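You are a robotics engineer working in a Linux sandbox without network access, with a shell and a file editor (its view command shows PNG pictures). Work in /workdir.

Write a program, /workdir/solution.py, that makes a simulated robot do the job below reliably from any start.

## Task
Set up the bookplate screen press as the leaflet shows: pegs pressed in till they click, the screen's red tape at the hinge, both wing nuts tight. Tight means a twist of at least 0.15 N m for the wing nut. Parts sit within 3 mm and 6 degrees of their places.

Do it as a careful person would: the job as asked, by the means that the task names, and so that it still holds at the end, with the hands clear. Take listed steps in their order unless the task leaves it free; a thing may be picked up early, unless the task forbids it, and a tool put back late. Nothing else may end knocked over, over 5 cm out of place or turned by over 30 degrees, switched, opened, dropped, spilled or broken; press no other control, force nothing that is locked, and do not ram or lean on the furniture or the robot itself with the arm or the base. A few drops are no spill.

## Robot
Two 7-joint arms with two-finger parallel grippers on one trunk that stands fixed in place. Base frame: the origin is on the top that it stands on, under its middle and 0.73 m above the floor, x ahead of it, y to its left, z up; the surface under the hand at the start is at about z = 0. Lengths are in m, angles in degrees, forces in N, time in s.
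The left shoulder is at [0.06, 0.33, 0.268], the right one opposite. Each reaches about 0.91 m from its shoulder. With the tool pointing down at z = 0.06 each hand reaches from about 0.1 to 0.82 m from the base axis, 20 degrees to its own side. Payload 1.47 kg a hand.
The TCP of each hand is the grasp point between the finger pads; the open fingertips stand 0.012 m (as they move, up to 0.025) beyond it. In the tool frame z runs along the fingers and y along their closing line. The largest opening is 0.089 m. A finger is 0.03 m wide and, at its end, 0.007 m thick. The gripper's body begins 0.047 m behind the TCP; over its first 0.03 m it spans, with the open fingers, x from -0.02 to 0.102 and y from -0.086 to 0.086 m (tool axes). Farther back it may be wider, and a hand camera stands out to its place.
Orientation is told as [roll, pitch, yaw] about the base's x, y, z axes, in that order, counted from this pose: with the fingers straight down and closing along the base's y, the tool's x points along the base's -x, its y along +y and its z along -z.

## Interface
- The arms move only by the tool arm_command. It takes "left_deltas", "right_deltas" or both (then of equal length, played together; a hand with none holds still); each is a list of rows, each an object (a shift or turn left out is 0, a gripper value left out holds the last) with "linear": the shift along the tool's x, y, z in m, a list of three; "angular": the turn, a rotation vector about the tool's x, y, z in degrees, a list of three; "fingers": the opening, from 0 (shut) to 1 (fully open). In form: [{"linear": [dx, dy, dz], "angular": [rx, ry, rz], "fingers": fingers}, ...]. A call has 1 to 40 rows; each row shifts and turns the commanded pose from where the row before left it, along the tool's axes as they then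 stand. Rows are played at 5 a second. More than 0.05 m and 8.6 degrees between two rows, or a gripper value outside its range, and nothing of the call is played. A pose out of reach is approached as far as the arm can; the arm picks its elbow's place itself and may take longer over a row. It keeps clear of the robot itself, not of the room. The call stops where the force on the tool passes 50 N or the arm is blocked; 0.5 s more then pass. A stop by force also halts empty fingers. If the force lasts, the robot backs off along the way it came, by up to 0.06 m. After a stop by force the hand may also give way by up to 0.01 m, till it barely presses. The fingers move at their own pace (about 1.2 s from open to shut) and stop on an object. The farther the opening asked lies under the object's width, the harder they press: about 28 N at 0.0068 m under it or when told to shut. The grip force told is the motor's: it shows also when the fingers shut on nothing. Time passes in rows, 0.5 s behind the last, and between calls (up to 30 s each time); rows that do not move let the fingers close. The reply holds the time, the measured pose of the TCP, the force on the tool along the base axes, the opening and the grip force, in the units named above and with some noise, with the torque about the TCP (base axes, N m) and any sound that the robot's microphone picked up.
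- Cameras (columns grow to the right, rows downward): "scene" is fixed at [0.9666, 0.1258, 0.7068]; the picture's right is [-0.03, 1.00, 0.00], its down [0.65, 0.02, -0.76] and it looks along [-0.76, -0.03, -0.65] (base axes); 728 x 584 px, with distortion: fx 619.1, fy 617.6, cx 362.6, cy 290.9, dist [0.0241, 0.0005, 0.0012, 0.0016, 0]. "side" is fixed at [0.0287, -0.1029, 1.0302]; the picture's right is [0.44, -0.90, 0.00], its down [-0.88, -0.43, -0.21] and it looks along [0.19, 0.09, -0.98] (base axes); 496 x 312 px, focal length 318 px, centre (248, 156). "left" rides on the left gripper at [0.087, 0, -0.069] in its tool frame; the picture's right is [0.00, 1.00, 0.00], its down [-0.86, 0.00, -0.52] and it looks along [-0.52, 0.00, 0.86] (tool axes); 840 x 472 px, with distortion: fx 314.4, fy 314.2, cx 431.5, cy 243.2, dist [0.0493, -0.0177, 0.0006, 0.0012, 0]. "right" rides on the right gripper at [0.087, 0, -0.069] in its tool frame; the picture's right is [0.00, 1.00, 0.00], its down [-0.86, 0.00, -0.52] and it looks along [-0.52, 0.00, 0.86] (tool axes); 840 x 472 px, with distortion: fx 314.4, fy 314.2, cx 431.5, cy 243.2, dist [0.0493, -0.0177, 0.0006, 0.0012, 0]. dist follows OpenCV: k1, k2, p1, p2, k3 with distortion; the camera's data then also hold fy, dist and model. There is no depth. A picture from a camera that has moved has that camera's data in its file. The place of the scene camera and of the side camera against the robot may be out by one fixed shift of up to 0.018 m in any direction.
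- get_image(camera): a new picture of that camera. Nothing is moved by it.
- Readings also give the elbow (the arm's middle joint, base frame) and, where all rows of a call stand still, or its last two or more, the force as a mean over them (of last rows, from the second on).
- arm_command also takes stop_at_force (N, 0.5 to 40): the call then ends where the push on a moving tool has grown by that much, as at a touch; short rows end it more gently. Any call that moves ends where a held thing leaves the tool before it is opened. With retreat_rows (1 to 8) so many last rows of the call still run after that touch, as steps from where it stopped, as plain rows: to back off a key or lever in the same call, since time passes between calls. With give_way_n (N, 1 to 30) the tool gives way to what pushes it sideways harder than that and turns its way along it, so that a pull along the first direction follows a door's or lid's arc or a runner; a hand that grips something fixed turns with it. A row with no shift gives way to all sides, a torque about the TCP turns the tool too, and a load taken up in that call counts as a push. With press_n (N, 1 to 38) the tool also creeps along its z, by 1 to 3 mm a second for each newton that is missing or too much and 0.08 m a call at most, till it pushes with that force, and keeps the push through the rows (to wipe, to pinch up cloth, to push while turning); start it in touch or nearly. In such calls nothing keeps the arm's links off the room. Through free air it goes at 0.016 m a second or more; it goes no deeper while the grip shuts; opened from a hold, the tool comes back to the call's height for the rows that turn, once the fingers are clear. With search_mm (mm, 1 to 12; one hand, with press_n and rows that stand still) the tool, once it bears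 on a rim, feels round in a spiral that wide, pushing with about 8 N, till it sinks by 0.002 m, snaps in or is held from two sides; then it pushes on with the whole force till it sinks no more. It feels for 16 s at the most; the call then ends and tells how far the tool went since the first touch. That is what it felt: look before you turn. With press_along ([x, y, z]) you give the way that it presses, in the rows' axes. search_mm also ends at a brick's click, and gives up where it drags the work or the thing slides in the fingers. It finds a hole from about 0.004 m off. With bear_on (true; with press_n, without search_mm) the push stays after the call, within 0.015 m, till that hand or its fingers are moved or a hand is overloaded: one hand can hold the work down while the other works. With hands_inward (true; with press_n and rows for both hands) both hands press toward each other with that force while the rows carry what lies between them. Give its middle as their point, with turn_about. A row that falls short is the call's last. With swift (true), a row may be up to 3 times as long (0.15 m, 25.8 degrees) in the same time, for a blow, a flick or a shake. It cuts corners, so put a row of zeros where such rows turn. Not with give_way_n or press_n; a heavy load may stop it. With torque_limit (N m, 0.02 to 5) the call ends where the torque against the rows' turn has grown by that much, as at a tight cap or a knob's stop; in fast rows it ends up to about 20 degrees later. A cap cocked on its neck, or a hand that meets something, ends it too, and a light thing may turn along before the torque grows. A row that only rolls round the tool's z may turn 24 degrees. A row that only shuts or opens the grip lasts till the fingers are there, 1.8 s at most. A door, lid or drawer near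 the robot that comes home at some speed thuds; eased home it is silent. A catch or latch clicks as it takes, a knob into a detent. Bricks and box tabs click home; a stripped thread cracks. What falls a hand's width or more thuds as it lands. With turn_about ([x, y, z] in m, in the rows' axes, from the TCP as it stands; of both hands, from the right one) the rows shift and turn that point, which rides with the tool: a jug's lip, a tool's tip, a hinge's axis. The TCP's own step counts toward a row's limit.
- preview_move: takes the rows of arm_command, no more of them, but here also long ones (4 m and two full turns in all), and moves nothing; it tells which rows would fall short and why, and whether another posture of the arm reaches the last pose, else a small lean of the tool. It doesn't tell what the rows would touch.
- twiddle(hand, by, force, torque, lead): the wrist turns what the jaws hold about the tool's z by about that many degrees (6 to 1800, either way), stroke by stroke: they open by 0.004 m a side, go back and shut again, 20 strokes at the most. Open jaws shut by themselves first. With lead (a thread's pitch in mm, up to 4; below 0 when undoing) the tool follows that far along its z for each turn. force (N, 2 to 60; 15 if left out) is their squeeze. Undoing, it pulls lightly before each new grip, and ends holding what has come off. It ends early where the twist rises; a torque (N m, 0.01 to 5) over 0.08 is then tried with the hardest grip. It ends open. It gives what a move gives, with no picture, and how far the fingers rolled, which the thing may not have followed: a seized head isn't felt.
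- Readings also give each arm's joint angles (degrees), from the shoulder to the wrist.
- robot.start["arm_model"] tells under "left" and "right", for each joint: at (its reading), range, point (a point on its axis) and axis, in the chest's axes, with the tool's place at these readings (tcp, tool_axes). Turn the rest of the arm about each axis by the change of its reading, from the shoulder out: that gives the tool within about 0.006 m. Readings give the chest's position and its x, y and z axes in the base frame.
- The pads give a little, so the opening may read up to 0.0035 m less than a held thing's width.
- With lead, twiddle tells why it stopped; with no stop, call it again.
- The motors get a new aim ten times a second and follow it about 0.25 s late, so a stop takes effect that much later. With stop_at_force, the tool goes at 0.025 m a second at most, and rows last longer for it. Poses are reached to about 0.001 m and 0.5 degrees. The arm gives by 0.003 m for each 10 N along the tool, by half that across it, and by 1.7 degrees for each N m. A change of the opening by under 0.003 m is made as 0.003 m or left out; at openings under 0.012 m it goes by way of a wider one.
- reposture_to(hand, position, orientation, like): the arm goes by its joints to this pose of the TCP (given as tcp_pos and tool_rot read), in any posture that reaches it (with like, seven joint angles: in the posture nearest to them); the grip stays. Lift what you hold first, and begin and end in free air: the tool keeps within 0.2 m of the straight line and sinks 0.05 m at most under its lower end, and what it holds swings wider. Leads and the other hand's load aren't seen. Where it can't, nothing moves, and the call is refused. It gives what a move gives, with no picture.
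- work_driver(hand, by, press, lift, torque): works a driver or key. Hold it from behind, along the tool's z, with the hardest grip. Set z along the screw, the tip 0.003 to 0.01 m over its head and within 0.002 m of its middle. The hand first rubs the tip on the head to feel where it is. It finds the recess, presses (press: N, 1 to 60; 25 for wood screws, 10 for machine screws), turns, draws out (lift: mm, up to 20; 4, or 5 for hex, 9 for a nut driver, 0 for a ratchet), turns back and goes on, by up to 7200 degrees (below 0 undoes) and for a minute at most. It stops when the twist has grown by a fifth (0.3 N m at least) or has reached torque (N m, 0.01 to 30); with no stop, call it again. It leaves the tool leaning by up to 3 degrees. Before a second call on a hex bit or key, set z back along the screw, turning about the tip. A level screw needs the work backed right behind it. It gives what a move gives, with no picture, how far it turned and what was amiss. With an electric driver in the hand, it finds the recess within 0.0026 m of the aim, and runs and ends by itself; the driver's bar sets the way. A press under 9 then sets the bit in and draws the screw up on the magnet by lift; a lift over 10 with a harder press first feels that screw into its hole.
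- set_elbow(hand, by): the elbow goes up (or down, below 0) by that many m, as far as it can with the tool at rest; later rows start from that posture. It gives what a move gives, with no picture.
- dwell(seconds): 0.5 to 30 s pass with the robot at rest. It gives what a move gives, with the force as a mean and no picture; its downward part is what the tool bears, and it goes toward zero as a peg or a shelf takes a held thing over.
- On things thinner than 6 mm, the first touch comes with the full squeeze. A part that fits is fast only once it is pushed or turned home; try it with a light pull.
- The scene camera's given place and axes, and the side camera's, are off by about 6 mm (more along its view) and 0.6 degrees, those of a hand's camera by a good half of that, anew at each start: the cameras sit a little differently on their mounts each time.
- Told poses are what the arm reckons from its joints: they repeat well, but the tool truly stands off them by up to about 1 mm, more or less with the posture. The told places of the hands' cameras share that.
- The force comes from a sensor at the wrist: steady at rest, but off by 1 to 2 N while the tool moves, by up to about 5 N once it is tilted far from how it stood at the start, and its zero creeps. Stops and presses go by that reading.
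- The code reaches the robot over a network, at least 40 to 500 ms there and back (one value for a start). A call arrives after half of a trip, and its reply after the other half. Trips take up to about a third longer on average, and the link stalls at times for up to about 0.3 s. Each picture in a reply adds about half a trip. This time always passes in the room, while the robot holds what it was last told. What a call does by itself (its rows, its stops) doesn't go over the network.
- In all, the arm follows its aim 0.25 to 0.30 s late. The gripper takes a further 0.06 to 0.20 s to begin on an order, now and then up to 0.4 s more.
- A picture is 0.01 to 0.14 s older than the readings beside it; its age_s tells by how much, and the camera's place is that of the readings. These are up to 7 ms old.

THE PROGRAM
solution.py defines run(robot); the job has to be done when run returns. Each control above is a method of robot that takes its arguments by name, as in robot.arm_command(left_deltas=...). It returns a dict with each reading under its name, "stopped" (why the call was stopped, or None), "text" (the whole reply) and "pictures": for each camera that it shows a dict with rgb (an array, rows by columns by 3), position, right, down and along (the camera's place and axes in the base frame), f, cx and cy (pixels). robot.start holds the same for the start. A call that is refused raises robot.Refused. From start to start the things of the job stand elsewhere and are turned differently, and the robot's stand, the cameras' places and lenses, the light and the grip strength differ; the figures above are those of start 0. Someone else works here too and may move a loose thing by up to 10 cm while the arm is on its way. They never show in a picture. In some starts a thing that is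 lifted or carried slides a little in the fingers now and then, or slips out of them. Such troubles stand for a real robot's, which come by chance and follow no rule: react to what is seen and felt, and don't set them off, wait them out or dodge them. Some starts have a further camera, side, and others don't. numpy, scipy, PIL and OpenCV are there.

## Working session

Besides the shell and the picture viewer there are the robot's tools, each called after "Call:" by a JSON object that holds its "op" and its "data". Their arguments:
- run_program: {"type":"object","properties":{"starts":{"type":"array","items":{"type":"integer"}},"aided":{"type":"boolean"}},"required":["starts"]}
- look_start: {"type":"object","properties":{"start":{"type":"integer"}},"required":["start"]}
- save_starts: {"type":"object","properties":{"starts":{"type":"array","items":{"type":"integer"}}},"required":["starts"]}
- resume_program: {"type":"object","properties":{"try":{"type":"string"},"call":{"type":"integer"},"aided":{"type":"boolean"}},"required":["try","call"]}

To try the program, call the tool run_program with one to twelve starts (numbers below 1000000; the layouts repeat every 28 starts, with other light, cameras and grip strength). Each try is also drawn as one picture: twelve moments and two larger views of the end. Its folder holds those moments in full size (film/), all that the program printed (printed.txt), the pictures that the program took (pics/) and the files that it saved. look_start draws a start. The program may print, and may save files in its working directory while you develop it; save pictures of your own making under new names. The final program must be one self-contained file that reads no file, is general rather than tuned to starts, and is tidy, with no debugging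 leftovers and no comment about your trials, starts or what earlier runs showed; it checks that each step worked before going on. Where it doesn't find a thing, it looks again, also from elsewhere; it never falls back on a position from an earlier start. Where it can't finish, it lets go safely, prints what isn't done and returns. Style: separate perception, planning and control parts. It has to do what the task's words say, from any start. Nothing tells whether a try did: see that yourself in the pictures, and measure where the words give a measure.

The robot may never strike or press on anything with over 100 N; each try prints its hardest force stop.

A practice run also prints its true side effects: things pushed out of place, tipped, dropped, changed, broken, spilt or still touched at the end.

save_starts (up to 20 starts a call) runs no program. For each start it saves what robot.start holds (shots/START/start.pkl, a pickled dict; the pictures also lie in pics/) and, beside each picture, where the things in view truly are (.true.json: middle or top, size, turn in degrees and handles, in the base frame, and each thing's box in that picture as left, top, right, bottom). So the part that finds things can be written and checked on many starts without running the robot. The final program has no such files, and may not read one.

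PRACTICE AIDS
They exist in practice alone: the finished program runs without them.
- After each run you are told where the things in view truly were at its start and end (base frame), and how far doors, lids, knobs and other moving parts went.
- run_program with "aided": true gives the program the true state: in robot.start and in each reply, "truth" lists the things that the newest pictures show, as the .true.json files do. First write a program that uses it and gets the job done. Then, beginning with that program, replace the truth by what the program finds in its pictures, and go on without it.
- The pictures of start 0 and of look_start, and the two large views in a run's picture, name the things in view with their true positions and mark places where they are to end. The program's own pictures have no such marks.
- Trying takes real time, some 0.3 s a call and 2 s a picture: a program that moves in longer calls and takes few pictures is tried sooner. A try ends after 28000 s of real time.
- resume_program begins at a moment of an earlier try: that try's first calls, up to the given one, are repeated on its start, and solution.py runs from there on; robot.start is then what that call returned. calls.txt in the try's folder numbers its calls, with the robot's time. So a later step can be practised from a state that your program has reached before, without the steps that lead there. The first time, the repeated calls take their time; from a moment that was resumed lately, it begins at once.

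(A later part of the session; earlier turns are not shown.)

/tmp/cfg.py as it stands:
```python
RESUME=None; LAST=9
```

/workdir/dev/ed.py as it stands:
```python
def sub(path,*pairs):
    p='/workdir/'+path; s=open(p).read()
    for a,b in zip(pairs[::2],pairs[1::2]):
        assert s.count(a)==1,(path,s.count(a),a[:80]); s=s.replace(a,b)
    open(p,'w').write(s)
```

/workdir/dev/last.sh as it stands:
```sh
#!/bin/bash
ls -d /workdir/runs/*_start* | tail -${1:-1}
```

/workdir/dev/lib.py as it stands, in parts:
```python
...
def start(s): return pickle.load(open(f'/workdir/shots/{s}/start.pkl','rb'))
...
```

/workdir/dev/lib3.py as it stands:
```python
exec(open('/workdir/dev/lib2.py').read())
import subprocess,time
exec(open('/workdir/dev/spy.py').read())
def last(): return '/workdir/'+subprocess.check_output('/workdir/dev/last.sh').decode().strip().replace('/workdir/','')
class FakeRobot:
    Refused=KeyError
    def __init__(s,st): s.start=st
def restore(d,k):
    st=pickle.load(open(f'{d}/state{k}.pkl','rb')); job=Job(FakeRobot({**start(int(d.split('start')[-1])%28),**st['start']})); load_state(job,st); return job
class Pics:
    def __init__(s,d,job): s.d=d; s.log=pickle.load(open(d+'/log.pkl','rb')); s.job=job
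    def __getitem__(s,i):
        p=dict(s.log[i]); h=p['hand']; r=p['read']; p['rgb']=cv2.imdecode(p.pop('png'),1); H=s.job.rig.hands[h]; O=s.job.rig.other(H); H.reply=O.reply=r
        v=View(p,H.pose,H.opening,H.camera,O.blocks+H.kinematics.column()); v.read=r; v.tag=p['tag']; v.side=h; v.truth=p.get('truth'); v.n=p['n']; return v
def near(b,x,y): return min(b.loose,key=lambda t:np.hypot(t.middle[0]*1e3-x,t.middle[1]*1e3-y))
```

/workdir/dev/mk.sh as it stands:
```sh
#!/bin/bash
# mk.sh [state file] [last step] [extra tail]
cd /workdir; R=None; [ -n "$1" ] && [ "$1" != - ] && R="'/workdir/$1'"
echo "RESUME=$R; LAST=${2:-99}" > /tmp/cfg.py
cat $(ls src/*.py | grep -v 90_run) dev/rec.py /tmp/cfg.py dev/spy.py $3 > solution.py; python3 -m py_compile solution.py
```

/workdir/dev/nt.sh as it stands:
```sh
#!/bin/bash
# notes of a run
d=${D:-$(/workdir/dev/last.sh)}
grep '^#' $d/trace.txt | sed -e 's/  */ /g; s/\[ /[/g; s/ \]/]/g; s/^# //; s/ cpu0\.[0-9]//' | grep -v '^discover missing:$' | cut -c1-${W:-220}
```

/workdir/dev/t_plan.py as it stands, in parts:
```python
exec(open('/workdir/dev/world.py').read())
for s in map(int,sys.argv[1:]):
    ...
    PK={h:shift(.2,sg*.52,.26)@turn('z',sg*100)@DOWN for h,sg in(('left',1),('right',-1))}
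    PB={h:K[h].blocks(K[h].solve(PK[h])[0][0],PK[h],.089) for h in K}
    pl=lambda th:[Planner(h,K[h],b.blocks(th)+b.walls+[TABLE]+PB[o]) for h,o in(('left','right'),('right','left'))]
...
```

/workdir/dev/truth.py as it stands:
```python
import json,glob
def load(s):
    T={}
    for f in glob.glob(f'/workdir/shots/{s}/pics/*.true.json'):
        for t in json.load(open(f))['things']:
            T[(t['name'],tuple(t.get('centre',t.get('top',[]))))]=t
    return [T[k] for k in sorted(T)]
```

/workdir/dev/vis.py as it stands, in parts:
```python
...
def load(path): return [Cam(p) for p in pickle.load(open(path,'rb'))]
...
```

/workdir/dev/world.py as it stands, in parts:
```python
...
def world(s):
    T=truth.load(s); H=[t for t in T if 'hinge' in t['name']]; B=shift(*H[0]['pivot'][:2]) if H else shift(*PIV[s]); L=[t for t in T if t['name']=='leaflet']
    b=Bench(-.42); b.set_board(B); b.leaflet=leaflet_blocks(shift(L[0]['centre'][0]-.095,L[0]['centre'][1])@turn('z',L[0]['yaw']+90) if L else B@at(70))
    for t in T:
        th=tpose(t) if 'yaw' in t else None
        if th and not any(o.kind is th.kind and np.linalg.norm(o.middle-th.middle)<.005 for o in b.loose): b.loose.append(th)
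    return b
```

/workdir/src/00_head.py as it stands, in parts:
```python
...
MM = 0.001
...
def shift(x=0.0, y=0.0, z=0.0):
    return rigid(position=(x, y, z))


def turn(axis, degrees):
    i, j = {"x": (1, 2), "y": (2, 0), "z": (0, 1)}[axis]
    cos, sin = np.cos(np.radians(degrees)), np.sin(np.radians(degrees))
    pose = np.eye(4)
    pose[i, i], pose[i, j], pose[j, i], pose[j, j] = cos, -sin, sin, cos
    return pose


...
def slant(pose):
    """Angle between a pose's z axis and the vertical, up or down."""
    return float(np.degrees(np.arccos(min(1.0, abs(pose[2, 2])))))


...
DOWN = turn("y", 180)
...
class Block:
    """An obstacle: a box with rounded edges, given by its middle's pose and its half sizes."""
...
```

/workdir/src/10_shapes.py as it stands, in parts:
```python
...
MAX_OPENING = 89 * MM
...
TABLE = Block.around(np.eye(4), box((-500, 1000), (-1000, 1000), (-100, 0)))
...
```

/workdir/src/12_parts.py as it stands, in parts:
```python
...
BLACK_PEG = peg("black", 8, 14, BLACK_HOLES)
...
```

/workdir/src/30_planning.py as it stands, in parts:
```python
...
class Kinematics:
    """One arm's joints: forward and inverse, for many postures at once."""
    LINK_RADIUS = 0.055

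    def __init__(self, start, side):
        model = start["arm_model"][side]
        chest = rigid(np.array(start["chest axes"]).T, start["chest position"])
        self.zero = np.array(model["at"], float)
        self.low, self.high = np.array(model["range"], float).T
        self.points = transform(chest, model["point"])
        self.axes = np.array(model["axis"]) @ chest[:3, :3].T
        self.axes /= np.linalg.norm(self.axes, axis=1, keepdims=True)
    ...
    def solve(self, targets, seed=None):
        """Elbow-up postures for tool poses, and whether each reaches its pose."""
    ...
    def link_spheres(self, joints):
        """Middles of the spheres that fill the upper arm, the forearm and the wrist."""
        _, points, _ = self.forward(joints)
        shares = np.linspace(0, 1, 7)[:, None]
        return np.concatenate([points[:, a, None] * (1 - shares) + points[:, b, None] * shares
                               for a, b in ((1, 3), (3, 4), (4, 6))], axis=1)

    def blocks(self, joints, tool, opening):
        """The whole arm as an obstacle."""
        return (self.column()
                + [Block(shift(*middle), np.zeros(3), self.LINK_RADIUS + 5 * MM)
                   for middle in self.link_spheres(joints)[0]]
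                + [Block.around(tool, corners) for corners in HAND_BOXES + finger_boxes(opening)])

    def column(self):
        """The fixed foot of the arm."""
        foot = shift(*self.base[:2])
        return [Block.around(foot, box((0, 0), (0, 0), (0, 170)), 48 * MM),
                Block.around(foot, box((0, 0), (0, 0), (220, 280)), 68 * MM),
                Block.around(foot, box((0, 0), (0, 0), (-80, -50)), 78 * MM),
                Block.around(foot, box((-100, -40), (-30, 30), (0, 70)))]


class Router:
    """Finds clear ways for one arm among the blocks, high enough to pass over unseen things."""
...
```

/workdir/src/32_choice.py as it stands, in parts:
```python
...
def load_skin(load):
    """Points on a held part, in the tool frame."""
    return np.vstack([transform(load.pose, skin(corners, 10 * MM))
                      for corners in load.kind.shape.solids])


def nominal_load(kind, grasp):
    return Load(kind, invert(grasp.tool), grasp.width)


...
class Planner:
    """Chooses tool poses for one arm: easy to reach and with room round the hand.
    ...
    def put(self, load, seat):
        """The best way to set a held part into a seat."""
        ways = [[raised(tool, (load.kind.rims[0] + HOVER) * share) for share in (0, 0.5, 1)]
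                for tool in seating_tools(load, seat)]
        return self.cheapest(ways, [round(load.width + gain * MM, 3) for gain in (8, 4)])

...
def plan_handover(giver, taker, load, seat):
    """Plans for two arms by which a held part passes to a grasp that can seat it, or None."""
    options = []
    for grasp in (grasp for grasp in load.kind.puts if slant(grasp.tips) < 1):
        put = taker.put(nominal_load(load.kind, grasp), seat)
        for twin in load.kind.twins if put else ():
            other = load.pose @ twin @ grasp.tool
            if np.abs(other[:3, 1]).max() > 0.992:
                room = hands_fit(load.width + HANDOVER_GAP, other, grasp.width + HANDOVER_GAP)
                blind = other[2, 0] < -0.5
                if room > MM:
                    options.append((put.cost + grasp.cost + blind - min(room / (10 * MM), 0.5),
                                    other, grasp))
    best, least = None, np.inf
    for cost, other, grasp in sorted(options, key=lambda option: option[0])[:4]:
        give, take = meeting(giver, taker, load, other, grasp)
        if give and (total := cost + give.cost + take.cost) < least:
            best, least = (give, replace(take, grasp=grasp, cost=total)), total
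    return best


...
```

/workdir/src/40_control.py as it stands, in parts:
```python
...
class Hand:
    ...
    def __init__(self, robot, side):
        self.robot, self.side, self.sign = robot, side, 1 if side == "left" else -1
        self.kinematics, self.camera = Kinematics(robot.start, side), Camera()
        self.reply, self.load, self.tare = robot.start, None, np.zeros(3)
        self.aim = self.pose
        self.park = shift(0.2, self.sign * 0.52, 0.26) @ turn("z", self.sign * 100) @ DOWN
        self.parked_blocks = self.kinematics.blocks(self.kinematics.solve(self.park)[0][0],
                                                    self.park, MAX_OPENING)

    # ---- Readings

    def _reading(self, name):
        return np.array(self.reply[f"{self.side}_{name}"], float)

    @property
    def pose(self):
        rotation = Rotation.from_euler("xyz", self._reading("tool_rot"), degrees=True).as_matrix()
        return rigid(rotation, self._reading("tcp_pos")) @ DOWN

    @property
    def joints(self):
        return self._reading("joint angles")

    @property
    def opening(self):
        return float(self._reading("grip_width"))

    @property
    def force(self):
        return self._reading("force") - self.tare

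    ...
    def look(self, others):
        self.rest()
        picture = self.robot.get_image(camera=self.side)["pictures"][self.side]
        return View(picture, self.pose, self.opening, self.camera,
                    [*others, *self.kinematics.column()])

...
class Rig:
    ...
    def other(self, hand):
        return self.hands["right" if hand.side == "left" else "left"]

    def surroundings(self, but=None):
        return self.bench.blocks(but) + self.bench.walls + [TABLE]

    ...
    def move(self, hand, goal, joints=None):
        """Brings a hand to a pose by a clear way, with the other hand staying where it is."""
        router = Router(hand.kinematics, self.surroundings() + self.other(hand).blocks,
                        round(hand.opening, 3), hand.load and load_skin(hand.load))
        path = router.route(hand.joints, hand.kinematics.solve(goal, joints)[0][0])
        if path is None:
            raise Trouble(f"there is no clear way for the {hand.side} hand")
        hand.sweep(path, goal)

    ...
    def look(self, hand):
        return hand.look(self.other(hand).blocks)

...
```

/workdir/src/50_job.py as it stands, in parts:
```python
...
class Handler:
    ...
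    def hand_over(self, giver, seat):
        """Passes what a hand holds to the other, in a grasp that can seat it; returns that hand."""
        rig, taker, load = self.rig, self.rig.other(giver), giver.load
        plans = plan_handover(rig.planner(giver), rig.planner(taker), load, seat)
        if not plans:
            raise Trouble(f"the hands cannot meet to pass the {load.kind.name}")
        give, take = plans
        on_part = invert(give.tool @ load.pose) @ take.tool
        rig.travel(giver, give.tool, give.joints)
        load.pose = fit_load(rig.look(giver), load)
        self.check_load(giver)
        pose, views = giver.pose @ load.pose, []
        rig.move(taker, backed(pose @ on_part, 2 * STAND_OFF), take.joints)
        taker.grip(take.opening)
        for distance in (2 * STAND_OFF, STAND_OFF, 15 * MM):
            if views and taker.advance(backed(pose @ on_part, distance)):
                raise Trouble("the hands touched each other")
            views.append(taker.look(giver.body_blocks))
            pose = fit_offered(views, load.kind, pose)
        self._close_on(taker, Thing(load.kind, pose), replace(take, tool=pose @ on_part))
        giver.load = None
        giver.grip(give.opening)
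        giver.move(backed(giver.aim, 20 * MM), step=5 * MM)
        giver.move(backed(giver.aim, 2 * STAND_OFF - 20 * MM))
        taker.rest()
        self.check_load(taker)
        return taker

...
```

```bash
cd /workdir && cat > /tmp/e.py <<'EOF'
exec(open('/workdir/dev/ed.py').read())
sub('src/30_planning.py','''    def blocks(self, joints, tool, opening):
        """The whole arm as an obstacle."""
        return (self.column()
                + [Block(shift(*middle), np.zeros(3), self.LINK_RADIUS + 5 * MM)
                   for middle in self.link_spheres(joints)[0]]
''','''    def blocks(self, joints, tool, opening, berth=0.0):
        """The whole arm as an obstacle, with a berth round its foot and links."""
        return (self.column(berth)
                + [Block(shift(*middle), np.zeros(3), self.LINK_RADIUS + 5 * MM + berth)
                   for middle in self.link_spheres(joints)[0]]
''','''    def column(self):
''','''    def column(self, berth=0.0):
''','''(0, 170)), 48 * MM),''','''(0, 170)), 48 * MM + berth),''','''(220, 280)), 68 * MM),''','''(220, 280)), 68 * MM + 1.6 * berth),''',
'''    LINK_RADIUS = 0.055
''','''    LINK_RADIUS = 55 * MM
    BERTH = 35 * MM     # how far the robot keeps one arm from the other
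''')
sub('src/40_control.py','''                                                    self.park, MAX_OPENING)
''','''                                                    self.park, MAX_OPENING, Kinematics.BERTH)
''','''    @property
    def body_blocks(self):
        return self.kinematics.blocks(self.joints, self.pose, self.opening)

    @property
    def blocks(self):
        held = self.load.kind.shape.blocks(self.pose @ self.load.pose) if self.load else []
        return self.body_blocks + held
''','''    def blocks(self, berth=0.0):
        return self.kinematics.blocks(self.joints, self.pose, self.opening, berth)

    def load_blocks(self):
        return self.load.kind.shape.blocks(self.pose @ self.load.pose) if self.load else []
''','''        router = Router(hand.kinematics, self.surroundings() + self.other(hand).blocks,
                        round(hand.opening, 3), hand.load and load_skin(hand.load))
''','''        other = self.other(hand)
        router = Router(hand.kinematics,
                        self.surroundings() + other.blocks(Kinematics.BERTH) + other.load_blocks(),
                        round(hand.opening, 3), hand.load and load_skin(hand.load))
''','''hand.look(self.other(hand).blocks)''','''hand.look(self.other(hand).blocks())''')
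sub('src/50_job.py','taker.look(giver.body_blocks)','rig.look(taker)')
sub('dev/lib3.py','O.blocks+','O.blocks()+')
sub('dev/t_plan.py','PK[h],.089)','PK[h],.089,Kinematics.BERTH)')
EOF
python3 /tmp/e.py; export OMP_NUM_THREADS=1; (python3 dev/t_plan.py $(seq 0 2 27) > /tmp/p0.txt 2>&1 &) ; timeout 560 python3 dev/t_plan.py $(seq 1 2 27) > /tmp/p1.txt 2>&1; sleep 20; sort -n /tmp/p0.txt /tmp/p1.txt | cut -c1-420
```

```text
0 [S yel [ 172. -217.] r0.9/30° sl0->[ 257. -145.] 0.0] yel l0.0>H-0.5 [S jaw [102. 180.] l0.8/30° sl-0->[ 257. -145.] 0.0] jaw r0.0/23°>0.2 17s
1 [S jaw [128. 414.] l2.3/45° sl-0->[ 332. -145.] 0.7] jaw r0.0/23°>0.2 24s
2 [S bla [109. -26.] l0.5/15° sl0->[282. -45.] 0.0] bla l0.0>H-0.5 [S jaw [168. 339.] l1.7/45° sl-0->[257. -95.] 0.7] jaw l0.0/23°>0.2 23s
3 [S bla [60. 68.] r0.8/30° sl-0->[307. -45.] 0.0] [S bla [177. -37.] l0.1/0° sl0->[ 282. -120.] 0.0] [S bla [307. -45.] l0.0/0° sl0->[232. -45.] 0.0] 21s
4 [S win [ 631. -382.] r0.4/15° sl-0->[232.  80.] 0.0] win l0.3>H-0.5 [S squ [ 190. -493.] r0.9/30° sl0->[382.  55.] 0.0] squ r0.0>H-0.1 19s
5 pla l1.9/30°>0.3 23s
6 ?spa 14s
7  21s
8 [S yel [ 190. -216.] l0.3/15° sl-0->[232. -95.] 0.0] yel l0.0>H-0.5 [S squ [ 81. -15.] l1.7/45° sl43->[ 382. -145.] 0.0] squ l0.0>0.0 21s
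9 [S win [ 591. -106.] r2.6/30° sl21->[ 432. -120.] 0.0] win l0.0>H-0.5 16s
10 [S jaw [130. 422.] l1.4/30° sl-0->[182. -70.] 0.0] jaw r0.3/8°>0.1 [S jaw [150. 250.] l1.9/45° sl-0->[257. -70.] 0.7] jaw r0.0/23°>0.2 24s
11 [S pla [191. 398.] l2.1/30° sl22->[ 307. -220.] 0.0] pla l0.0>0.6 18s
12 [S win [ 498. -198.] l0.7/0° sl-0->[ 307. -195.] 0.0] win l0.3>H-0.5 !!wing nut [ 518.  -111.     9.8] 24s
13 [S bla [ 72. -43.] l1.3/30° sl0->[ 257. -120.] 0.0] [S bla [114.  30.] r0.3/15° sl0->[ 307. -195.] 0.0] [S bla [ 257. -120.] l0.0/0° sl0->[282. -70.] 0.0] [S pla [ 90. 466.] l2.1/30° sl22->[ 307. -195.] 0.0] pla l0.7/30°>0.3 !!spacer [ 528.  -147.     4.5] 55s
14 [S jaw [157. 285.] l2.7/45° sl15->[157. -70.] 0.7] jaw r0.0/23°>0.2 23s
15 [S bla [ 177. -199.] r1.2/30° sl0->[382. 105.] 0.0] bla r0.0>H-0.5 pla l1.7/30°>0.3 17s
16 [S jaw [156. 219.] r1.4/15° sl15->[157. -70.] 0.0] jaw l0.0/23°>0.2 [S jaw [178. 495.] l0.6/30° sl-0->[157. -45.] 0.0] jaw r0.4/8°>0.1 20s
17 [S jaw [164. 433.] r1.9/45° sl-0->[382. 330.] 0.3] jaw l0.0/23°>0.3 16s
18 [S bla [  70. -159.] l0.7/30° sl-0->[ 282. -170.] 0.0] bla l0.0>H-0.5 15s
19 [S bla [98.  0.] l2.1/30° sl9->[357. -95.] 0.0] bla l0.0>H-0.5 jaw l1.4/38°>0.5 23s
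20 jaw l1.6/8°>0.1 13s
21 spa r1.6/30°>0.0 [S win [ 551. -406.] r0.2/0° sl-0->[407. 155.] 0.0] win l0.1>H-0.5 19s
22 [S bla [ 92. -95.] l0.4/0° sl5->[207. -95.] 0.0] bla l0.0>H-0.5 14s
23 [S bla [ 132. -403.] r1.8/30° sl-0->[232. 105.] 0.0] bla r0.0>H-0.5 ?jaw [S win [ 430. -265.] l1.8/30° sl-0->[432. 130.] 0.0] win l0.0>H-0.5 29s
24 [S bla [ 215. -371.] l1.7/45° sl5->[407.   5.] 0.0] bla r0.0>H-0.5 pla l2.2/30°>0.3 jaw r1.6/7°>0.2 ?spa ?spa 20s
25  17s
26 jaw l1.5/7°>0.1 [S jaw [146. 236.] l2.1/45° sl-0->[157.  55.] 0.7] jaw r0.0/23°>0.2 20s
27 [S bla [58. 83.] r0.7/15° sl0->[257. -70.] 0.0] [S bla [ 81. -41.] l0.6/30° sl0->[ 282. -145.] 0.0] [S bla [257. -70.] l0.0/0° sl0->[ 382. -170.] 0.0] jaw l1.3/38°>0.8 [S jaw [ -2. 418.] l2.8/45° sl27->[257. -95.] 0.7] jaw r0.0/23°>0.2 29s
```

```bash
cd /workdir && cat > /tmp/w.py <<'EOF'
exec(open('/workdir/dev/world.py').read())
for s in range(28):
    b=world(s); st=start(s); K={h:Kinematics(st,h) for h in('left','right')}
    PK={h:shift(.2,sg*.52,.26)@turn('z',sg*100)@DOWN for h,sg in(('left',1),('right',-1))}
    PB={h:K[h].blocks(K[h].solve(PK[h])[0][0],PK[h],.089,Kinematics.BERTH) for h in K}
    b.loose=[]
    P=[Planner(h,K[h],b.blocks()+b.walls+[TABLE]+PB[o]) for h,o in(('left','right'),('right','left'))]
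    out=[]
    for seat in BLACK_PEG.seats:
        S=b.board@seat
        out.append(str((S[:2,3]*1e3).round())+' '+' '.join(p.side[0]+':'+','.join((lambda q:f'{q.cost:.1f}' if q else '-')(p.put(nominal_load(BLACK_PEG,g),S)) for g in BLACK_PEG.puts) for p in P))
    print(s,' | '.join(out))
EOF
python3 /tmp/w.py
```

```text
0 [270. 198.] l:0.9,0.0,0.1,0.0,0.1 r:0.0,0.0,0.0,0.0,0.0 | [270.  62.] l:0.0,0.0,0.0,0.0,0.0 r:0.0,0.0,0.0,0.0,0.0
1 [270. 148.] l:0.3,0.0,0.0,0.0,0.0 r:0.0,0.0,0.0,0.0,0.0 | [270.  12.] l:0.0,0.0,0.0,0.0,0.0 r:0.0,0.0,0.0,0.0,0.0
2 [270. 248.] l:-,0.1,0.3,0.0,0.2 r:0.0,0.0,0.0,0.0,0.0 | [270. 112.] l:0.0,0.0,0.0,0.0,0.0 r:0.0,0.0,0.0,0.0,0.0
3 [220. 248.] l:-,0.8,1.0,0.0,0.5 r:-,0.0,0.5,0.0,0.2 | [220. 112.] l:0.4,0.0,0.0,0.0,0.0 r:0.0,0.0,0.0,0.0,0.0
4 [ 270. -102.] l:0.0,0.0,0.0,0.0,0.0 r:0.0,0.0,0.0,0.0,0.0 | [ 270. -238.] l:0.0,0.0,0.0,0.0,0.0 r:1.5,0.1,0.3,0.0,0.1
5 [270.  98.] l:0.0,0.0,0.0,0.0,0.0 r:0.0,0.0,0.0,0.0,0.0 | [270. -38.] l:0.0,0.0,0.0,0.0,0.0 r:0.0,0.0,0.0,0.0,0.0
6 [ 270. -102.] l:0.0,0.0,0.0,0.0,0.0 r:0.0,0.0,0.0,0.0,0.0 | [ 270. -238.] l:0.0,0.0,0.0,0.0,0.0 r:1.5,0.1,0.3,0.0,0.1
7 [270. 198.] l:0.9,0.0,0.1,0.0,0.1 r:0.0,0.0,0.0,0.0,0.0 | [270.  62.] l:0.0,0.0,0.0,0.0,0.0 r:0.0,0.0,0.0,0.0,0.0
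8 [220. 248.] l:-,0.8,1.1,0.0,0.5 r:-,0.0,0.6,0.0,0.2 | [220. 112.] l:0.4,0.0,0.0,0.0,0.0 r:0.0,0.0,0.0,0.0,0.0
9 [270. 198.] l:0.9,0.0,0.1,0.0,0.1 r:0.0,0.0,0.0,0.0,0.0 | [270.  62.] l:0.0,0.0,0.0,0.0,0.0 r:0.0,0.0,0.0,0.0,0.0
10 [220. 248.] l:-,0.8,1.1,0.0,0.5 r:-,0.0,0.6,0.0,0.2 | [220. 112.] l:0.4,0.0,0.0,0.0,0.0 r:0.0,0.0,0.0,0.0,0.0
11 [270.  98.] l:0.0,0.0,0.0,0.0,0.0 r:0.0,0.0,0.0,0.0,0.0 | [270. -38.] l:0.0,0.0,0.0,0.0,0.0 r:0.0,0.0,0.0,0.0,0.0
12 [270.  98.] l:0.0,0.0,0.0,0.0,0.0 r:0.0,0.0,0.0,0.0,0.0 | [270. -38.] l:0.0,0.0,0.0,0.0,0.0 r:0.0,0.0,0.0,0.0,0.0
13 [220. 248.] l:-,0.8,1.1,0.0,0.5 r:-,0.0,0.6,0.0,0.2 | [220. 112.] l:0.4,0.0,0.0,0.0,0.0 r:0.0,0.0,0.0,0.0,0.0
14 [270. 248.] l:-,0.1,0.3,0.0,0.2 r:0.0,0.0,0.0,0.0,0.0 | [270. 112.] l:0.0,0.0,0.0,0.0,0.0 r:0.0,0.0,0.0,0.0,0.0
15 [270.  -2.] l:0.0,0.0,0.0,0.0,0.0 r:0.0,0.0,0.0,0.0,0.0 | [ 270. -138.] l:0.0,0.0,0.0,0.0,0.0 r:0.2,0.0,0.0,0.0,0.0
16 [270. 198.] l:0.9,0.0,0.1,0.0,0.1 r:0.0,0.0,0.0,0.0,0.0 | [270.  62.] l:0.0,0.0,0.0,0.0,0.0 r:0.0,0.0,0.0,0.0,0.0
17 [270. 198.] l:0.9,0.0,0.1,0.0,0.1 r:0.0,0.0,0.0,0.0,0.0 | [270.  62.] l:0.0,0.0,0.0,0.0,0.0 r:0.0,0.0,0.0,0.0,0.0
18 [270.  98.] l:0.0,0.0,0.0,0.0,0.0 r:0.0,0.0,0.0,0.0,0.0 | [270. -38.] l:0.0,0.0,0.0,0.0,0.0 r:0.0,0.0,0.0,0.0,0.0
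19 [270. 248.] l:-,0.1,0.3,0.0,0.2 r:0.0,0.0,0.0,0.0,0.0 | [270. 112.] l:0.0,0.0,0.0,0.0,0.0 r:0.0,0.0,0.0,0.0,0.0
20 [270. 198.] l:0.9,0.0,0.1,0.0,0.1 r:0.0,0.0,0.0,0.0,0.0 | [270.  62.] l:0.0,0.0,0.0,0.0,0.0 r:0.0,0.0,0.0,0.0,0.0
21 [ 270. -102.] l:0.0,0.0,0.0,0.0,0.0 r:0.0,0.0,0.0,0.0,0.0 | [ 270. -238.] l:0.0,0.0,0.0,0.0,0.0 r:1.5,0.1,0.3,0.0,0.1
22 [270. 198.] l:0.9,0.0,0.1,0.0,0.1 r:0.0,0.0,0.0,0.0,0.0 | [270.  62.] l:0.0,0.0,0.0,0.0,0.0 r:0.0,0.0,0.0,0.0,0.0
23 [270.  -2.] l:0.0,0.0,0.0,0.0,0.0 r:0.0,0.0,0.0,0.0,0.0 | [ 270. -138.] l:0.0,0.0,0.0,0.0,0.0 r:0.2,0.0,0.0,0.0,0.0
24 [ 270. -102.] l:0.0,0.0,0.0,0.0,0.0 r:0.0,0.0,0.0,0.0,0.0 | [ 270. -238.] l:0.0,0.0,0.0,0.0,0.0 r:1.5,0.1,0.3,0.0,0.1
25 [270. 198.] l:0.9,0.0,0.1,0.0,0.1 r:0.0,0.0,0.0,0.0,0.0 | [270.  62.] l:0.0,0.0,0.0,0.0,0.0 r:0.0,0.0,0.0,0.0,0.0
26 [270. 198.] l:0.9,0.0,0.1,0.0,0.1 r:0.0,0.0,0.0,0.0,0.0 | [270.  62.] l:0.0,0.0,0.0,0.0,0.0 r:0.0,0.0,0.0,0.0,0.0
27 [220. 248.] l:-,0.8,1.0,0.0,0.5 r:-,0.0,0.5,0.0,0.2 | [220. 112.] l:0.4,0.0,0.0,0.0,0.0 r:0.0,0.0,0.0,0.0,0.0
```

```bash
cd /workdir && cat > /tmp/e.py <<'EOF'
exec(open('/workdir/dev/ed.py').read())
sub('src/32_choice.py','''    for grasp in (grasp for grasp in load.kind.puts if slant(grasp.tips) < 1):
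''','''    for grasp in (grasp for grasp in load.kind.puts if slant(grasp.tips) < 20):
''')
EOF
python3 /tmp/e.py; export OMP_NUM_THREADS=1; (python3 dev/t_plan.py 3 8 0 > /tmp/p0.txt 2>&1 &) ; timeout 560 python3 dev/t_plan.py 13 27 10 > /tmp/p1.txt 2>&1; sleep 5; sort -n /tmp/p0.txt /tmp/p1.txt | cut -c1-420; dev/mk.sh runs/020_start0/state2.pkl 9
```

```text
0 [S yel [ 172. -217.] r0.9/30° sl0->[ 257. -145.] 0.0] yel l0.0>H-0.5 [S jaw [102. 180.] l0.8/30° sl-0->[ 257. -145.] 0.0] jaw r0.0/23°>0.2 17s
3 [S bla [60. 68.] r0.8/30° sl-0->[332. -70.] 0.0] bla l0.0>H-0.5 20s
8 [S yel [ 190. -216.] l0.3/15° sl-0->[232. -95.] 0.0] yel l0.0>H-0.5 [S squ [ 81. -15.] l1.7/45° sl43->[ 382. -145.] 0.0] squ l0.0>0.0 23s
10 [S jaw [130. 422.] l1.4/30° sl-0->[182. -70.] 0.0] jaw r0.3/8°>0.1 [S jaw [150. 250.] l1.9/45° sl-0->[257. -70.] 0.7] jaw r0.0/23°>0.2 27s
13 [S bla [ 72. -43.] l1.3/30° sl0->[232. -20.] 0.0] bla l0.1>H-0.5 [S pla [ 90. 466.] l2.1/30° sl22->[182. -70.] 0.0] pla l0.6/30°>0.3 !!spacer [ 528.  -147.     4.5] 54s
27 jaw l1.3/38°>0.8 [S jaw [ -2. 418.] l2.8/45° sl27->[207. -95.] 0.7] jaw r0.0/23°>0.2 26s
```

Call:
{"op": "resume_program", "data": {"try": "020_start0", "call": 167, "aided": true}}

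```text
start 0: the program ran to its end; ended at 851 s after 502 calls; force stops 0; side effects: none; picture: runs/022_start0/film.png
truly, at the start (base frame, m): teal platen middle [0.218, 0.487, 0.006], turned -98.0 degrees; bookplate screen middle [0.411, 0.36, 0.01], turned -90.0 degrees; red clamp jaw middle [0.102, 0.18, 0.005], turned -146.0 degrees; white spacer middle [0.499, -0.184, 0.005], turned -28.0 degrees; red clamp jaw middle [0.19, 0.162, 0.005], turned -69.0 degrees; white spacer middle [0.194, 0.081, 0.005], turned 175.0 degrees; small squeegee middle [0.384, -0.07, 0.026], turned -94.0 degrees; yellow register peg middle [0.302, -0.049, 0.016], turned -95.0 degrees; yellow register peg middle [0.298, -0.093, 0.016], turned -95.0 degrees; yellow register peg middle [0.172, -0.217, 0.007], turned -94.0 degrees; black rest peg middle [0.254, -0.067, 0.016], turned -95.0 degrees; black rest peg middle [0.136, -0.044, 0.008], turned 10.0 degrees; wing nut middle [0.483, -0.033, 0.01], turned -74.0 degrees; wing nut middle [0.405, -0.156, 0.007], turned -163.0 degrees; hinge bar middle [0.427, 0.13, 0.034], turned to -0.0 degrees (shut 0.0, open 70.0); leaflet middle [0.625, 0.13, 0.133], turned -92.0 degrees
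truly, at the end (base frame, m): teal platen middle [0.335, 0.13, 0.026], turned 90.0 degrees; bookplate screen middle [0.334, 0.13, 0.045], turned -90.0 degrees; red clamp jaw middle [0.42, 0.075, 0.048], turned -90.0 degrees; white spacer middle [0.499, -0.184, 0.005], turned -28.0 degrees; red clamp jaw middle [0.42, 0.185, 0.048], turned -90.0 degrees; white spacer middle [0.194, 0.081, 0.005], turned 175.0 degrees; small squeegee middle [0.384, -0.07, 0.026], turned -94.0 degrees; wing nut middle [0.483, -0.033, 0.01], turned -74.0 degrees; wing nut middle [0.405, -0.156, 0.007], turned -163.0 degrees; jaw rest middle [0.257, 0.35, 0.013], turned -90.0 degrees
truly, parts that move: hinge bar turns from 0 (shut) to 70 (open) degrees: -0 at the start, -0 to -0 on the way, -0 at the end
real 670s cpu 35s
```

```bash
cd /workdir
dev/nt.sh
```

```text
STEP 3 yellow peg 3
PICK yellow peg [171.1 -216.8 6.9] right cost0.9 slant30 open28
remeasure yellow peg True [-0.7 0.1 -0.2][0.5 -0.3 -0.] sc1.09>1.26 TRUE d[-0.1 -0.1 0.] y-94.0 t90
LAYDOWN
lower limit2.0 above-1.2 off[0.2 0.2] F[-1.1 -0.1 3.2] click0
remeasure yellow peg True [-1.7 0.2 -0.8][-0.4 -1.4 0.] sc0.00>1.05 TRUE d[-1. -0.4 -0.] y-97.0 t90
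PICK yellow peg [378. -268.4 7.] left cost0.0 slant0 open20
forget yellow peg [378. -268.4 7.]
remeasure yellow peg False [0. 0. 0.][0. 0. 0.] sc1.05>1.05 TRUE d[51. -13.4 -0.] y-106.0 t90
discover yellow peg[326. -255. 7.]0.94 missing:
PICK yellow peg [326.1 -255.1 7.1] left cost0.0 slant0 open20
remeasure yellow peg True [0.2 0.7 0.7][0.5 1.1 0.] sc0.94>1.05 TRUE d[-0.2 -0.1 0.8] y-106.0 t90
HANDOVER
fit_load yellow peg () [0. -0.5 -0.1][0. 0. 0.] TRUE d[-0.2 0.8 -0.5] y170.0 t50
fit_offered [-0.2 -1.5 4.4][-1. 0.3 0.] TRUE d[0.4 -3.3 1.4] y170.0 t50
fit_offered [0.1 -0.2 -0.4][-0.3 0.8 -0.] TRUE d[0.4 -3.2 1.] y170.0 t50
fit_offered [0. 0.7 -1.4][-0.2 0.2 -0.] TRUE d[0.2 -1.7 0.5] y170.0 t50
fit_load yellow peg (False,) [-0.1 2.1 -1.7][10.3 -0. 0.] TRUE d[-0.3 -1. 0.4] y-12.0 t1
measure_board [0.2 -0. 0.2][-0.1 -0. -0.1] [457. 129.9 0.2] h-0.1 s0.1 e0.80
fit_load yellow peg (False,) [0.2 0.1 0.3][-0.2 0.1 -0.] TRUE d[-0.6 0.5 0.6] y-147.0 t9
measure_board [-0.2 -0.3 0.4][-0. 0. -0.1] [456.7 129.6 0.4] h-0.1 s0.0 e0.77
lower limit5.0 above9.5 off[-0.1 0.1] F[0. 0.2 5.4] click0
fit_load yellow peg (np.False_,) [0. -0. -0.1][-0.1 -0. -0.] TRUE d[-0.2 1. 0.4] y-147.0 t9
measure_board [0.1 0. 0.3][-0. 0. 0.] [456.9 129.6 0.3] h-0.1 s0.0 e0.75
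lower limit5.0 above7.4 off[-0.6 0.1] F[0.4 0.6 5.4] click0
lower limit12.0 above4.8 off[-0.8 -0.5] F[0.3 0.5 12.5] click0
lower limit32.0 above-1.5 off[-0.6 -0.9] F[0.9 1.6 28.5] click1
STATE 3 call 312
STEP 4 black peg 1
PICK black peg [254.3 -67. 16.] right cost0.1 slant0 open30
remeasure black peg True [0.3 -0.4 -0.2][0.2 0.1 0.8] sc1.13>1.21 TRUE d[0.6 -0.4 -0.2] y-95.0 t0
fit_load black peg (False,) [0.3 -1.1 -0.1][-7.8 -2.1 0.] TRUE d[0.4 -0.7 -0.8] y-96.0 t1
measure_board [-0.1 0. 0.1][-0. 0. 0.1] [456.7 129.6 0.1] h-0.1 s0.0 e0.76
fit_load black peg (False,) [0.3 0.1 0.1][-0.1 -0.1 0.] TRUE d[-0.1 -0.9 -0.6] y-96.0 t8
measure_board [0.2 -0.1 -0.][-0. 0. 0.] [456.9 129.5 -0.] h-0.0 s0.0 e0.78
lower limit5.0 above9.5 off[0.3 0.1] F[0.3 -1.4 6.2] click0
fit_load black peg (np.False_,) [-0.4 0. 0.2][0. 0. -0.] TRUE d[0.7 -0.5 -0.] y-96.0 t8
measure_board [-0.1 0.1 0.2][-0. -0. 0.] [456.8 129.6 0.2] h-0.0 s0.0 e0.80
lower limit5.0 above7.0 off[0.1 0.4] F[0.6 -0.5 6.] click0
lower limit12.0 above4.8 off[-0. 0.2] F[0.2 0.7 12.6] click0
lower limit32.0 above-0.1 off[-0.1 -0.1] F[0.1 1.6 18.6] click1
STATE 4 call 370
STEP 5 black peg 2
PICK black peg [136. -43.4 8.5] left cost0.1 slant0 open20
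remeasure black peg True [0.6 -0.7 1.1][-0.1 -1.2 0.] sc1.06>1.04 TRUE d[-1. -0.2 -0.2] y10.0 t90
HANDOVER
fit_load black peg () [-0.1 0.2 0.2][0. 0. 0.] TRUE d[-0.6 -1. 0.6] y69.0 t50
fit_offered [0.3 0.6 0.1][-0.3 -0.3 -0.] TRUE d[-0.2 -0.6 0.9] y69.0 t50
fit_offered [-0.1 1.2 -3.][-0.6 0.7 0.] TRUE d[-0.7 2.3 -0.3] y69.0 t50
fit_offered [0.1 0.2 -0.5][-0.8 0. 0.1] TRUE d[-0.8 2.8 -0.5] y69.0 t50
fit_load black peg (False,) [-0.1 -0.3 1.][0. 0.1 0.] TRUE d[-0.5 0.8 -1.4] y107.0 t1
measure_board [0.5 -0.1 0.5][0.1 -0. -0.1] [457.2 129.5 0.5] h-0.1 s0.1 e0.74
lower limit5.0 above5.6 off[-0.6 -0.1] F[-0.4 -0.2 5.1] click0
lower limit12.0 above2.7 off[-0.8 -0.2] F[1. 0.1 13.4] click0
lower limit32.0 above-1.0 off[-0.9 -0.3] F[0.5 1.3 15.] click1
STATE 5 call 450
STEP 6 platen
PICK platen [217.9 487.1 6.3] left cost0.6 slant30 open72
remeasure platen True [0.1 0. 0.3][-0. -0.2 0.1] sc1.41>1.42 TRUE d[0.1 0.1 0.7] y-98.0 t0
fit_load platen (False,) [-0. -0.1 0.5][-0.3 0.2 0.] TRUE d[-0.4 -1. 1.4] y90.0 t0
measure_board [-0.4 0.3 0.7][0. -0. 0.2] [456.8 129.8 0.7] h0.0 s0.0 e0.60
lower limit5.0 above0.3 off[0.1 -0.5] F[-1.1 1.7 5.9] click0
STATE 6 call 495
STEP 7 screen
PICK screen [411.2 360.2 10.4] left cost0.1 slant0 open34
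remeasure screen True [0.1 -0.8 0.2][0. 0. 0.] sc1.22>1.27 TRUE d[0.4 -0.6 0.6] y-90.0 t0
fit_load screen (False,) [0.2 -0.1 0.][-0.1 0. -0.] TRUE d[-0. -0.5 0.7] y-90.0 t0
measure_board [-0.3 0.4 0.][0. 0. -0.] [456.5 130.2 0.] h0.0 s0.0 e0.77
lower limit5.0 above1.0 off[-0.1 -0.2] F[0.8 1.7 6.2] click0
STATE 7 call 525
STEP 8 jaw 1
PICK jaw [189.3 162.6 4.9] right cost0.1 slant23 open38
remeasure jaw True [-0. -0.7 0.5][-0.5 -0.6 -0.3] sc1.19>1.37 TRUE d[-0.6 -0.1 0.3] y-69.0 t23 cpu1.0
forget jaw rest [256.8 350.8 13.3]
discover missing: cpu1.0
fit_load jaw (False,) [0. -0. 0.2][0.1 0.2 -0.1] TRUE d[-0.6 0.5 0.3] y-90.0 t0
measure_board [0.1 -0.2 0.3][0. 0. -0.1] [456.6 130. 0.3] h-0.1 s0.0 e0.79
lower limit5.0 above0.4 off[-0.1 0.2] F[-0.6 -1.3 6.8] click0
STATE 8 call 577
STEP 9 jaw 2
PICK jaw [101.5 181. 5.] left cost0.8 slant30 open38
remeasure jaw True [-0.7 0.4 -1.5][0.9 -4.9 -0.8] sc1.15>1.30 TRUE d[0.2 0.8 -1.8] y-146.0 t23
LAYDOWN
lower limit2.0 above-4.7 off[-0.5 -0.5] F[0.2 0.1 4.4] click0
remeasure jaw True [1. 0. 1.7][-0.1 4.6 -0.] sc0.00>1.11 TRUE d[-0.6 1. 0.4] y-147.0 t23
PICK jaw [154.4 -17. 5.4] left cost0.8 slant7 open38
remeasure jaw True [0.8 0.1 0.1][0.1 -0. 0.2] sc1.11>1.20 TRUE d[-0.1 0.4 0.8] y-147.0 t23 cpu1.3
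fit_load jaw (False,) [-0.1 -0.1 0.1][-0.1 -0.3 0.] TRUE d[-0.1 -0.5 0.8] y-90.0 t1
measure_board [0.1 -0.2 0.4][-0. 0. 0.1] [456.7 129.8 0.4] h0.0 s0.0 e0.59
lower limit5.0 above0.7 off[0.3 -0.5] F[-0.4 0. 7.3] click0
STATE 9 call 665
```

View /workdir/runs/022_start0/film.png

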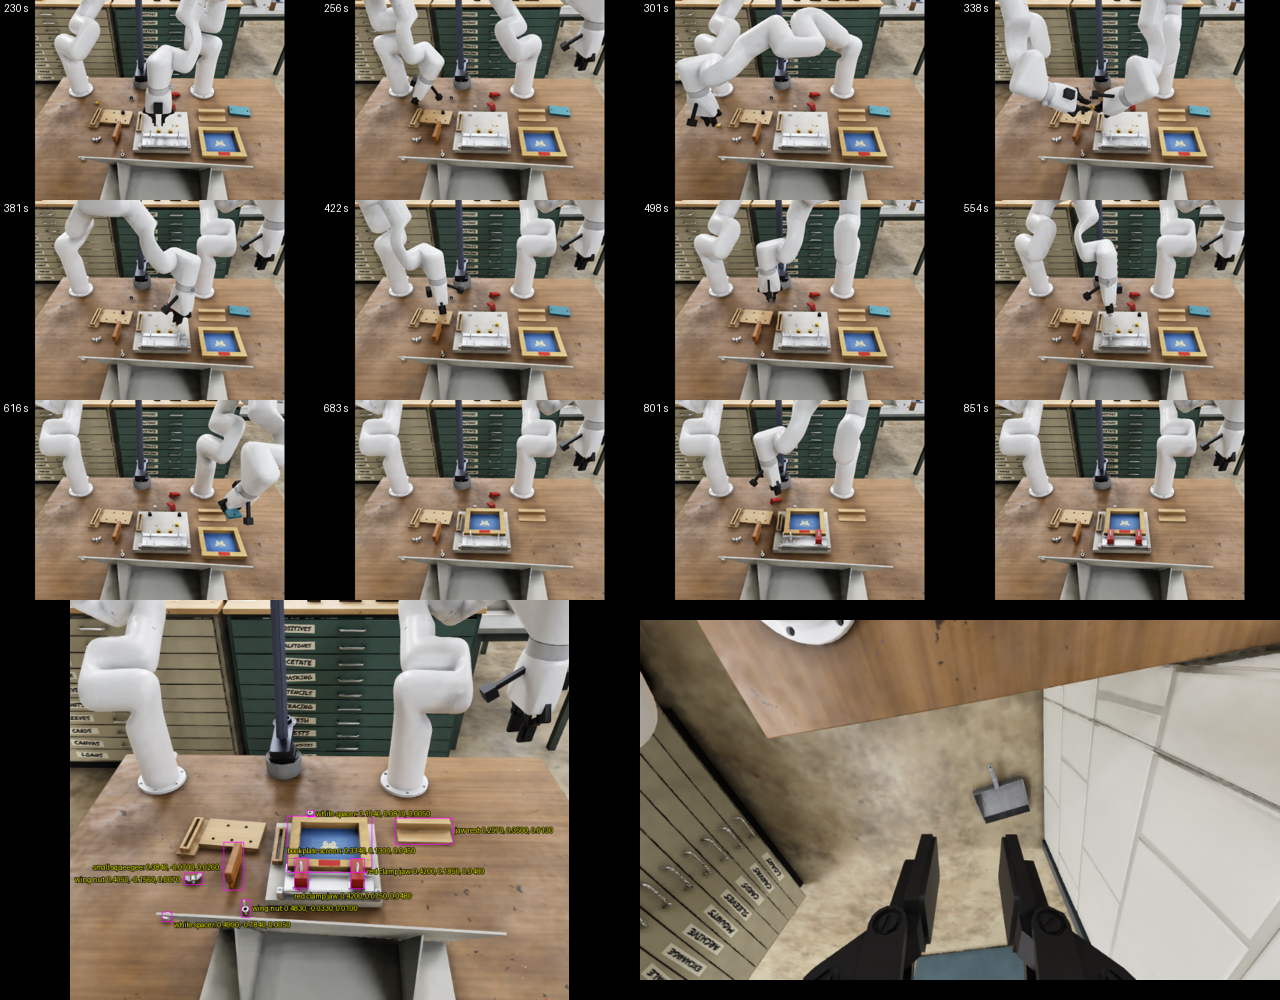

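```bash
cd /workdir && dev/mk.sh runs/022_start0/state9.pkl 16
```

```text
(no output)
```

Call:
{"op": "resume_program", "data": {"try": "022_start0", "call": 665, "aided": true}}

```text
start 0: the program ran to its end; ended at 1446 s after 392 calls; force stops 0; side effects: none; picture: runs/023_start0/film.png
truly, at the start (base frame, m): teal platen middle [0.218, 0.487, 0.006], turned -98.0 degrees; bookplate screen middle [0.411, 0.36, 0.01], turned -90.0 degrees; red clamp jaw middle [0.102, 0.18, 0.005], turned -146.0 degrees; white spacer middle [0.499, -0.184, 0.005], turned -28.0 degrees; red clamp jaw middle [0.19, 0.162, 0.005], turned -69.0 degrees; white spacer middle [0.194, 0.081, 0.005], turned 175.0 degrees; small squeegee middle [0.384, -0.07, 0.026], turned -94.0 degrees; yellow register peg middle [0.302, -0.049, 0.016], turned -95.0 degrees; yellow register peg middle [0.298, -0.093, 0.016], turned -95.0 degrees; yellow register peg middle [0.172, -0.217, 0.007], turned -94.0 degrees; black rest peg middle [0.254, -0.067, 0.016], turned -95.0 degrees; black rest peg middle [0.136, -0.044, 0.008], turned 10.0 degrees; wing nut middle [0.483, -0.033, 0.01], turned -74.0 degrees; wing nut middle [0.405, -0.156, 0.007], turned -163.0 degrees; hinge bar middle [0.427, 0.13, 0.034], turned to -0.0 degrees (shut 0.0, open 70.0); leaflet middle [0.625, 0.13, 0.133], turned -92.0 degrees
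truly, at the end (base frame, m): teal platen middle [0.335, 0.13, 0.026], turned 90.0 degrees; bookplate screen middle [0.333, 0.13, 0.045], turned -90.0 degrees; red clamp jaw middle [0.419, 0.075, 0.048], turned -90.0 degrees; white spacer middle [0.425, 0.184, 0.067], turned 150.0 degrees; red clamp jaw middle [0.42, 0.185, 0.048], turned -90.0 degrees; white spacer middle [0.424, 0.075, 0.067], turned 9.0 degrees; small squeegee middle [0.324, 0.02, 0.046], turned 90.0 degrees; wing nut middle [0.425, 0.185, 0.081], turned 58.0 degrees; wing nut middle [0.424, 0.075, 0.081], turned -110.0 degrees; jaw rest middle [0.257, 0.35, 0.013], turned -90.0 degrees
truly, parts that move: hinge bar turns from 0 (shut) to 70 (open) degrees: -0 at the start, -0 to 0.2 on the way, 0.2 at the end
real 615s cpu 16s
```

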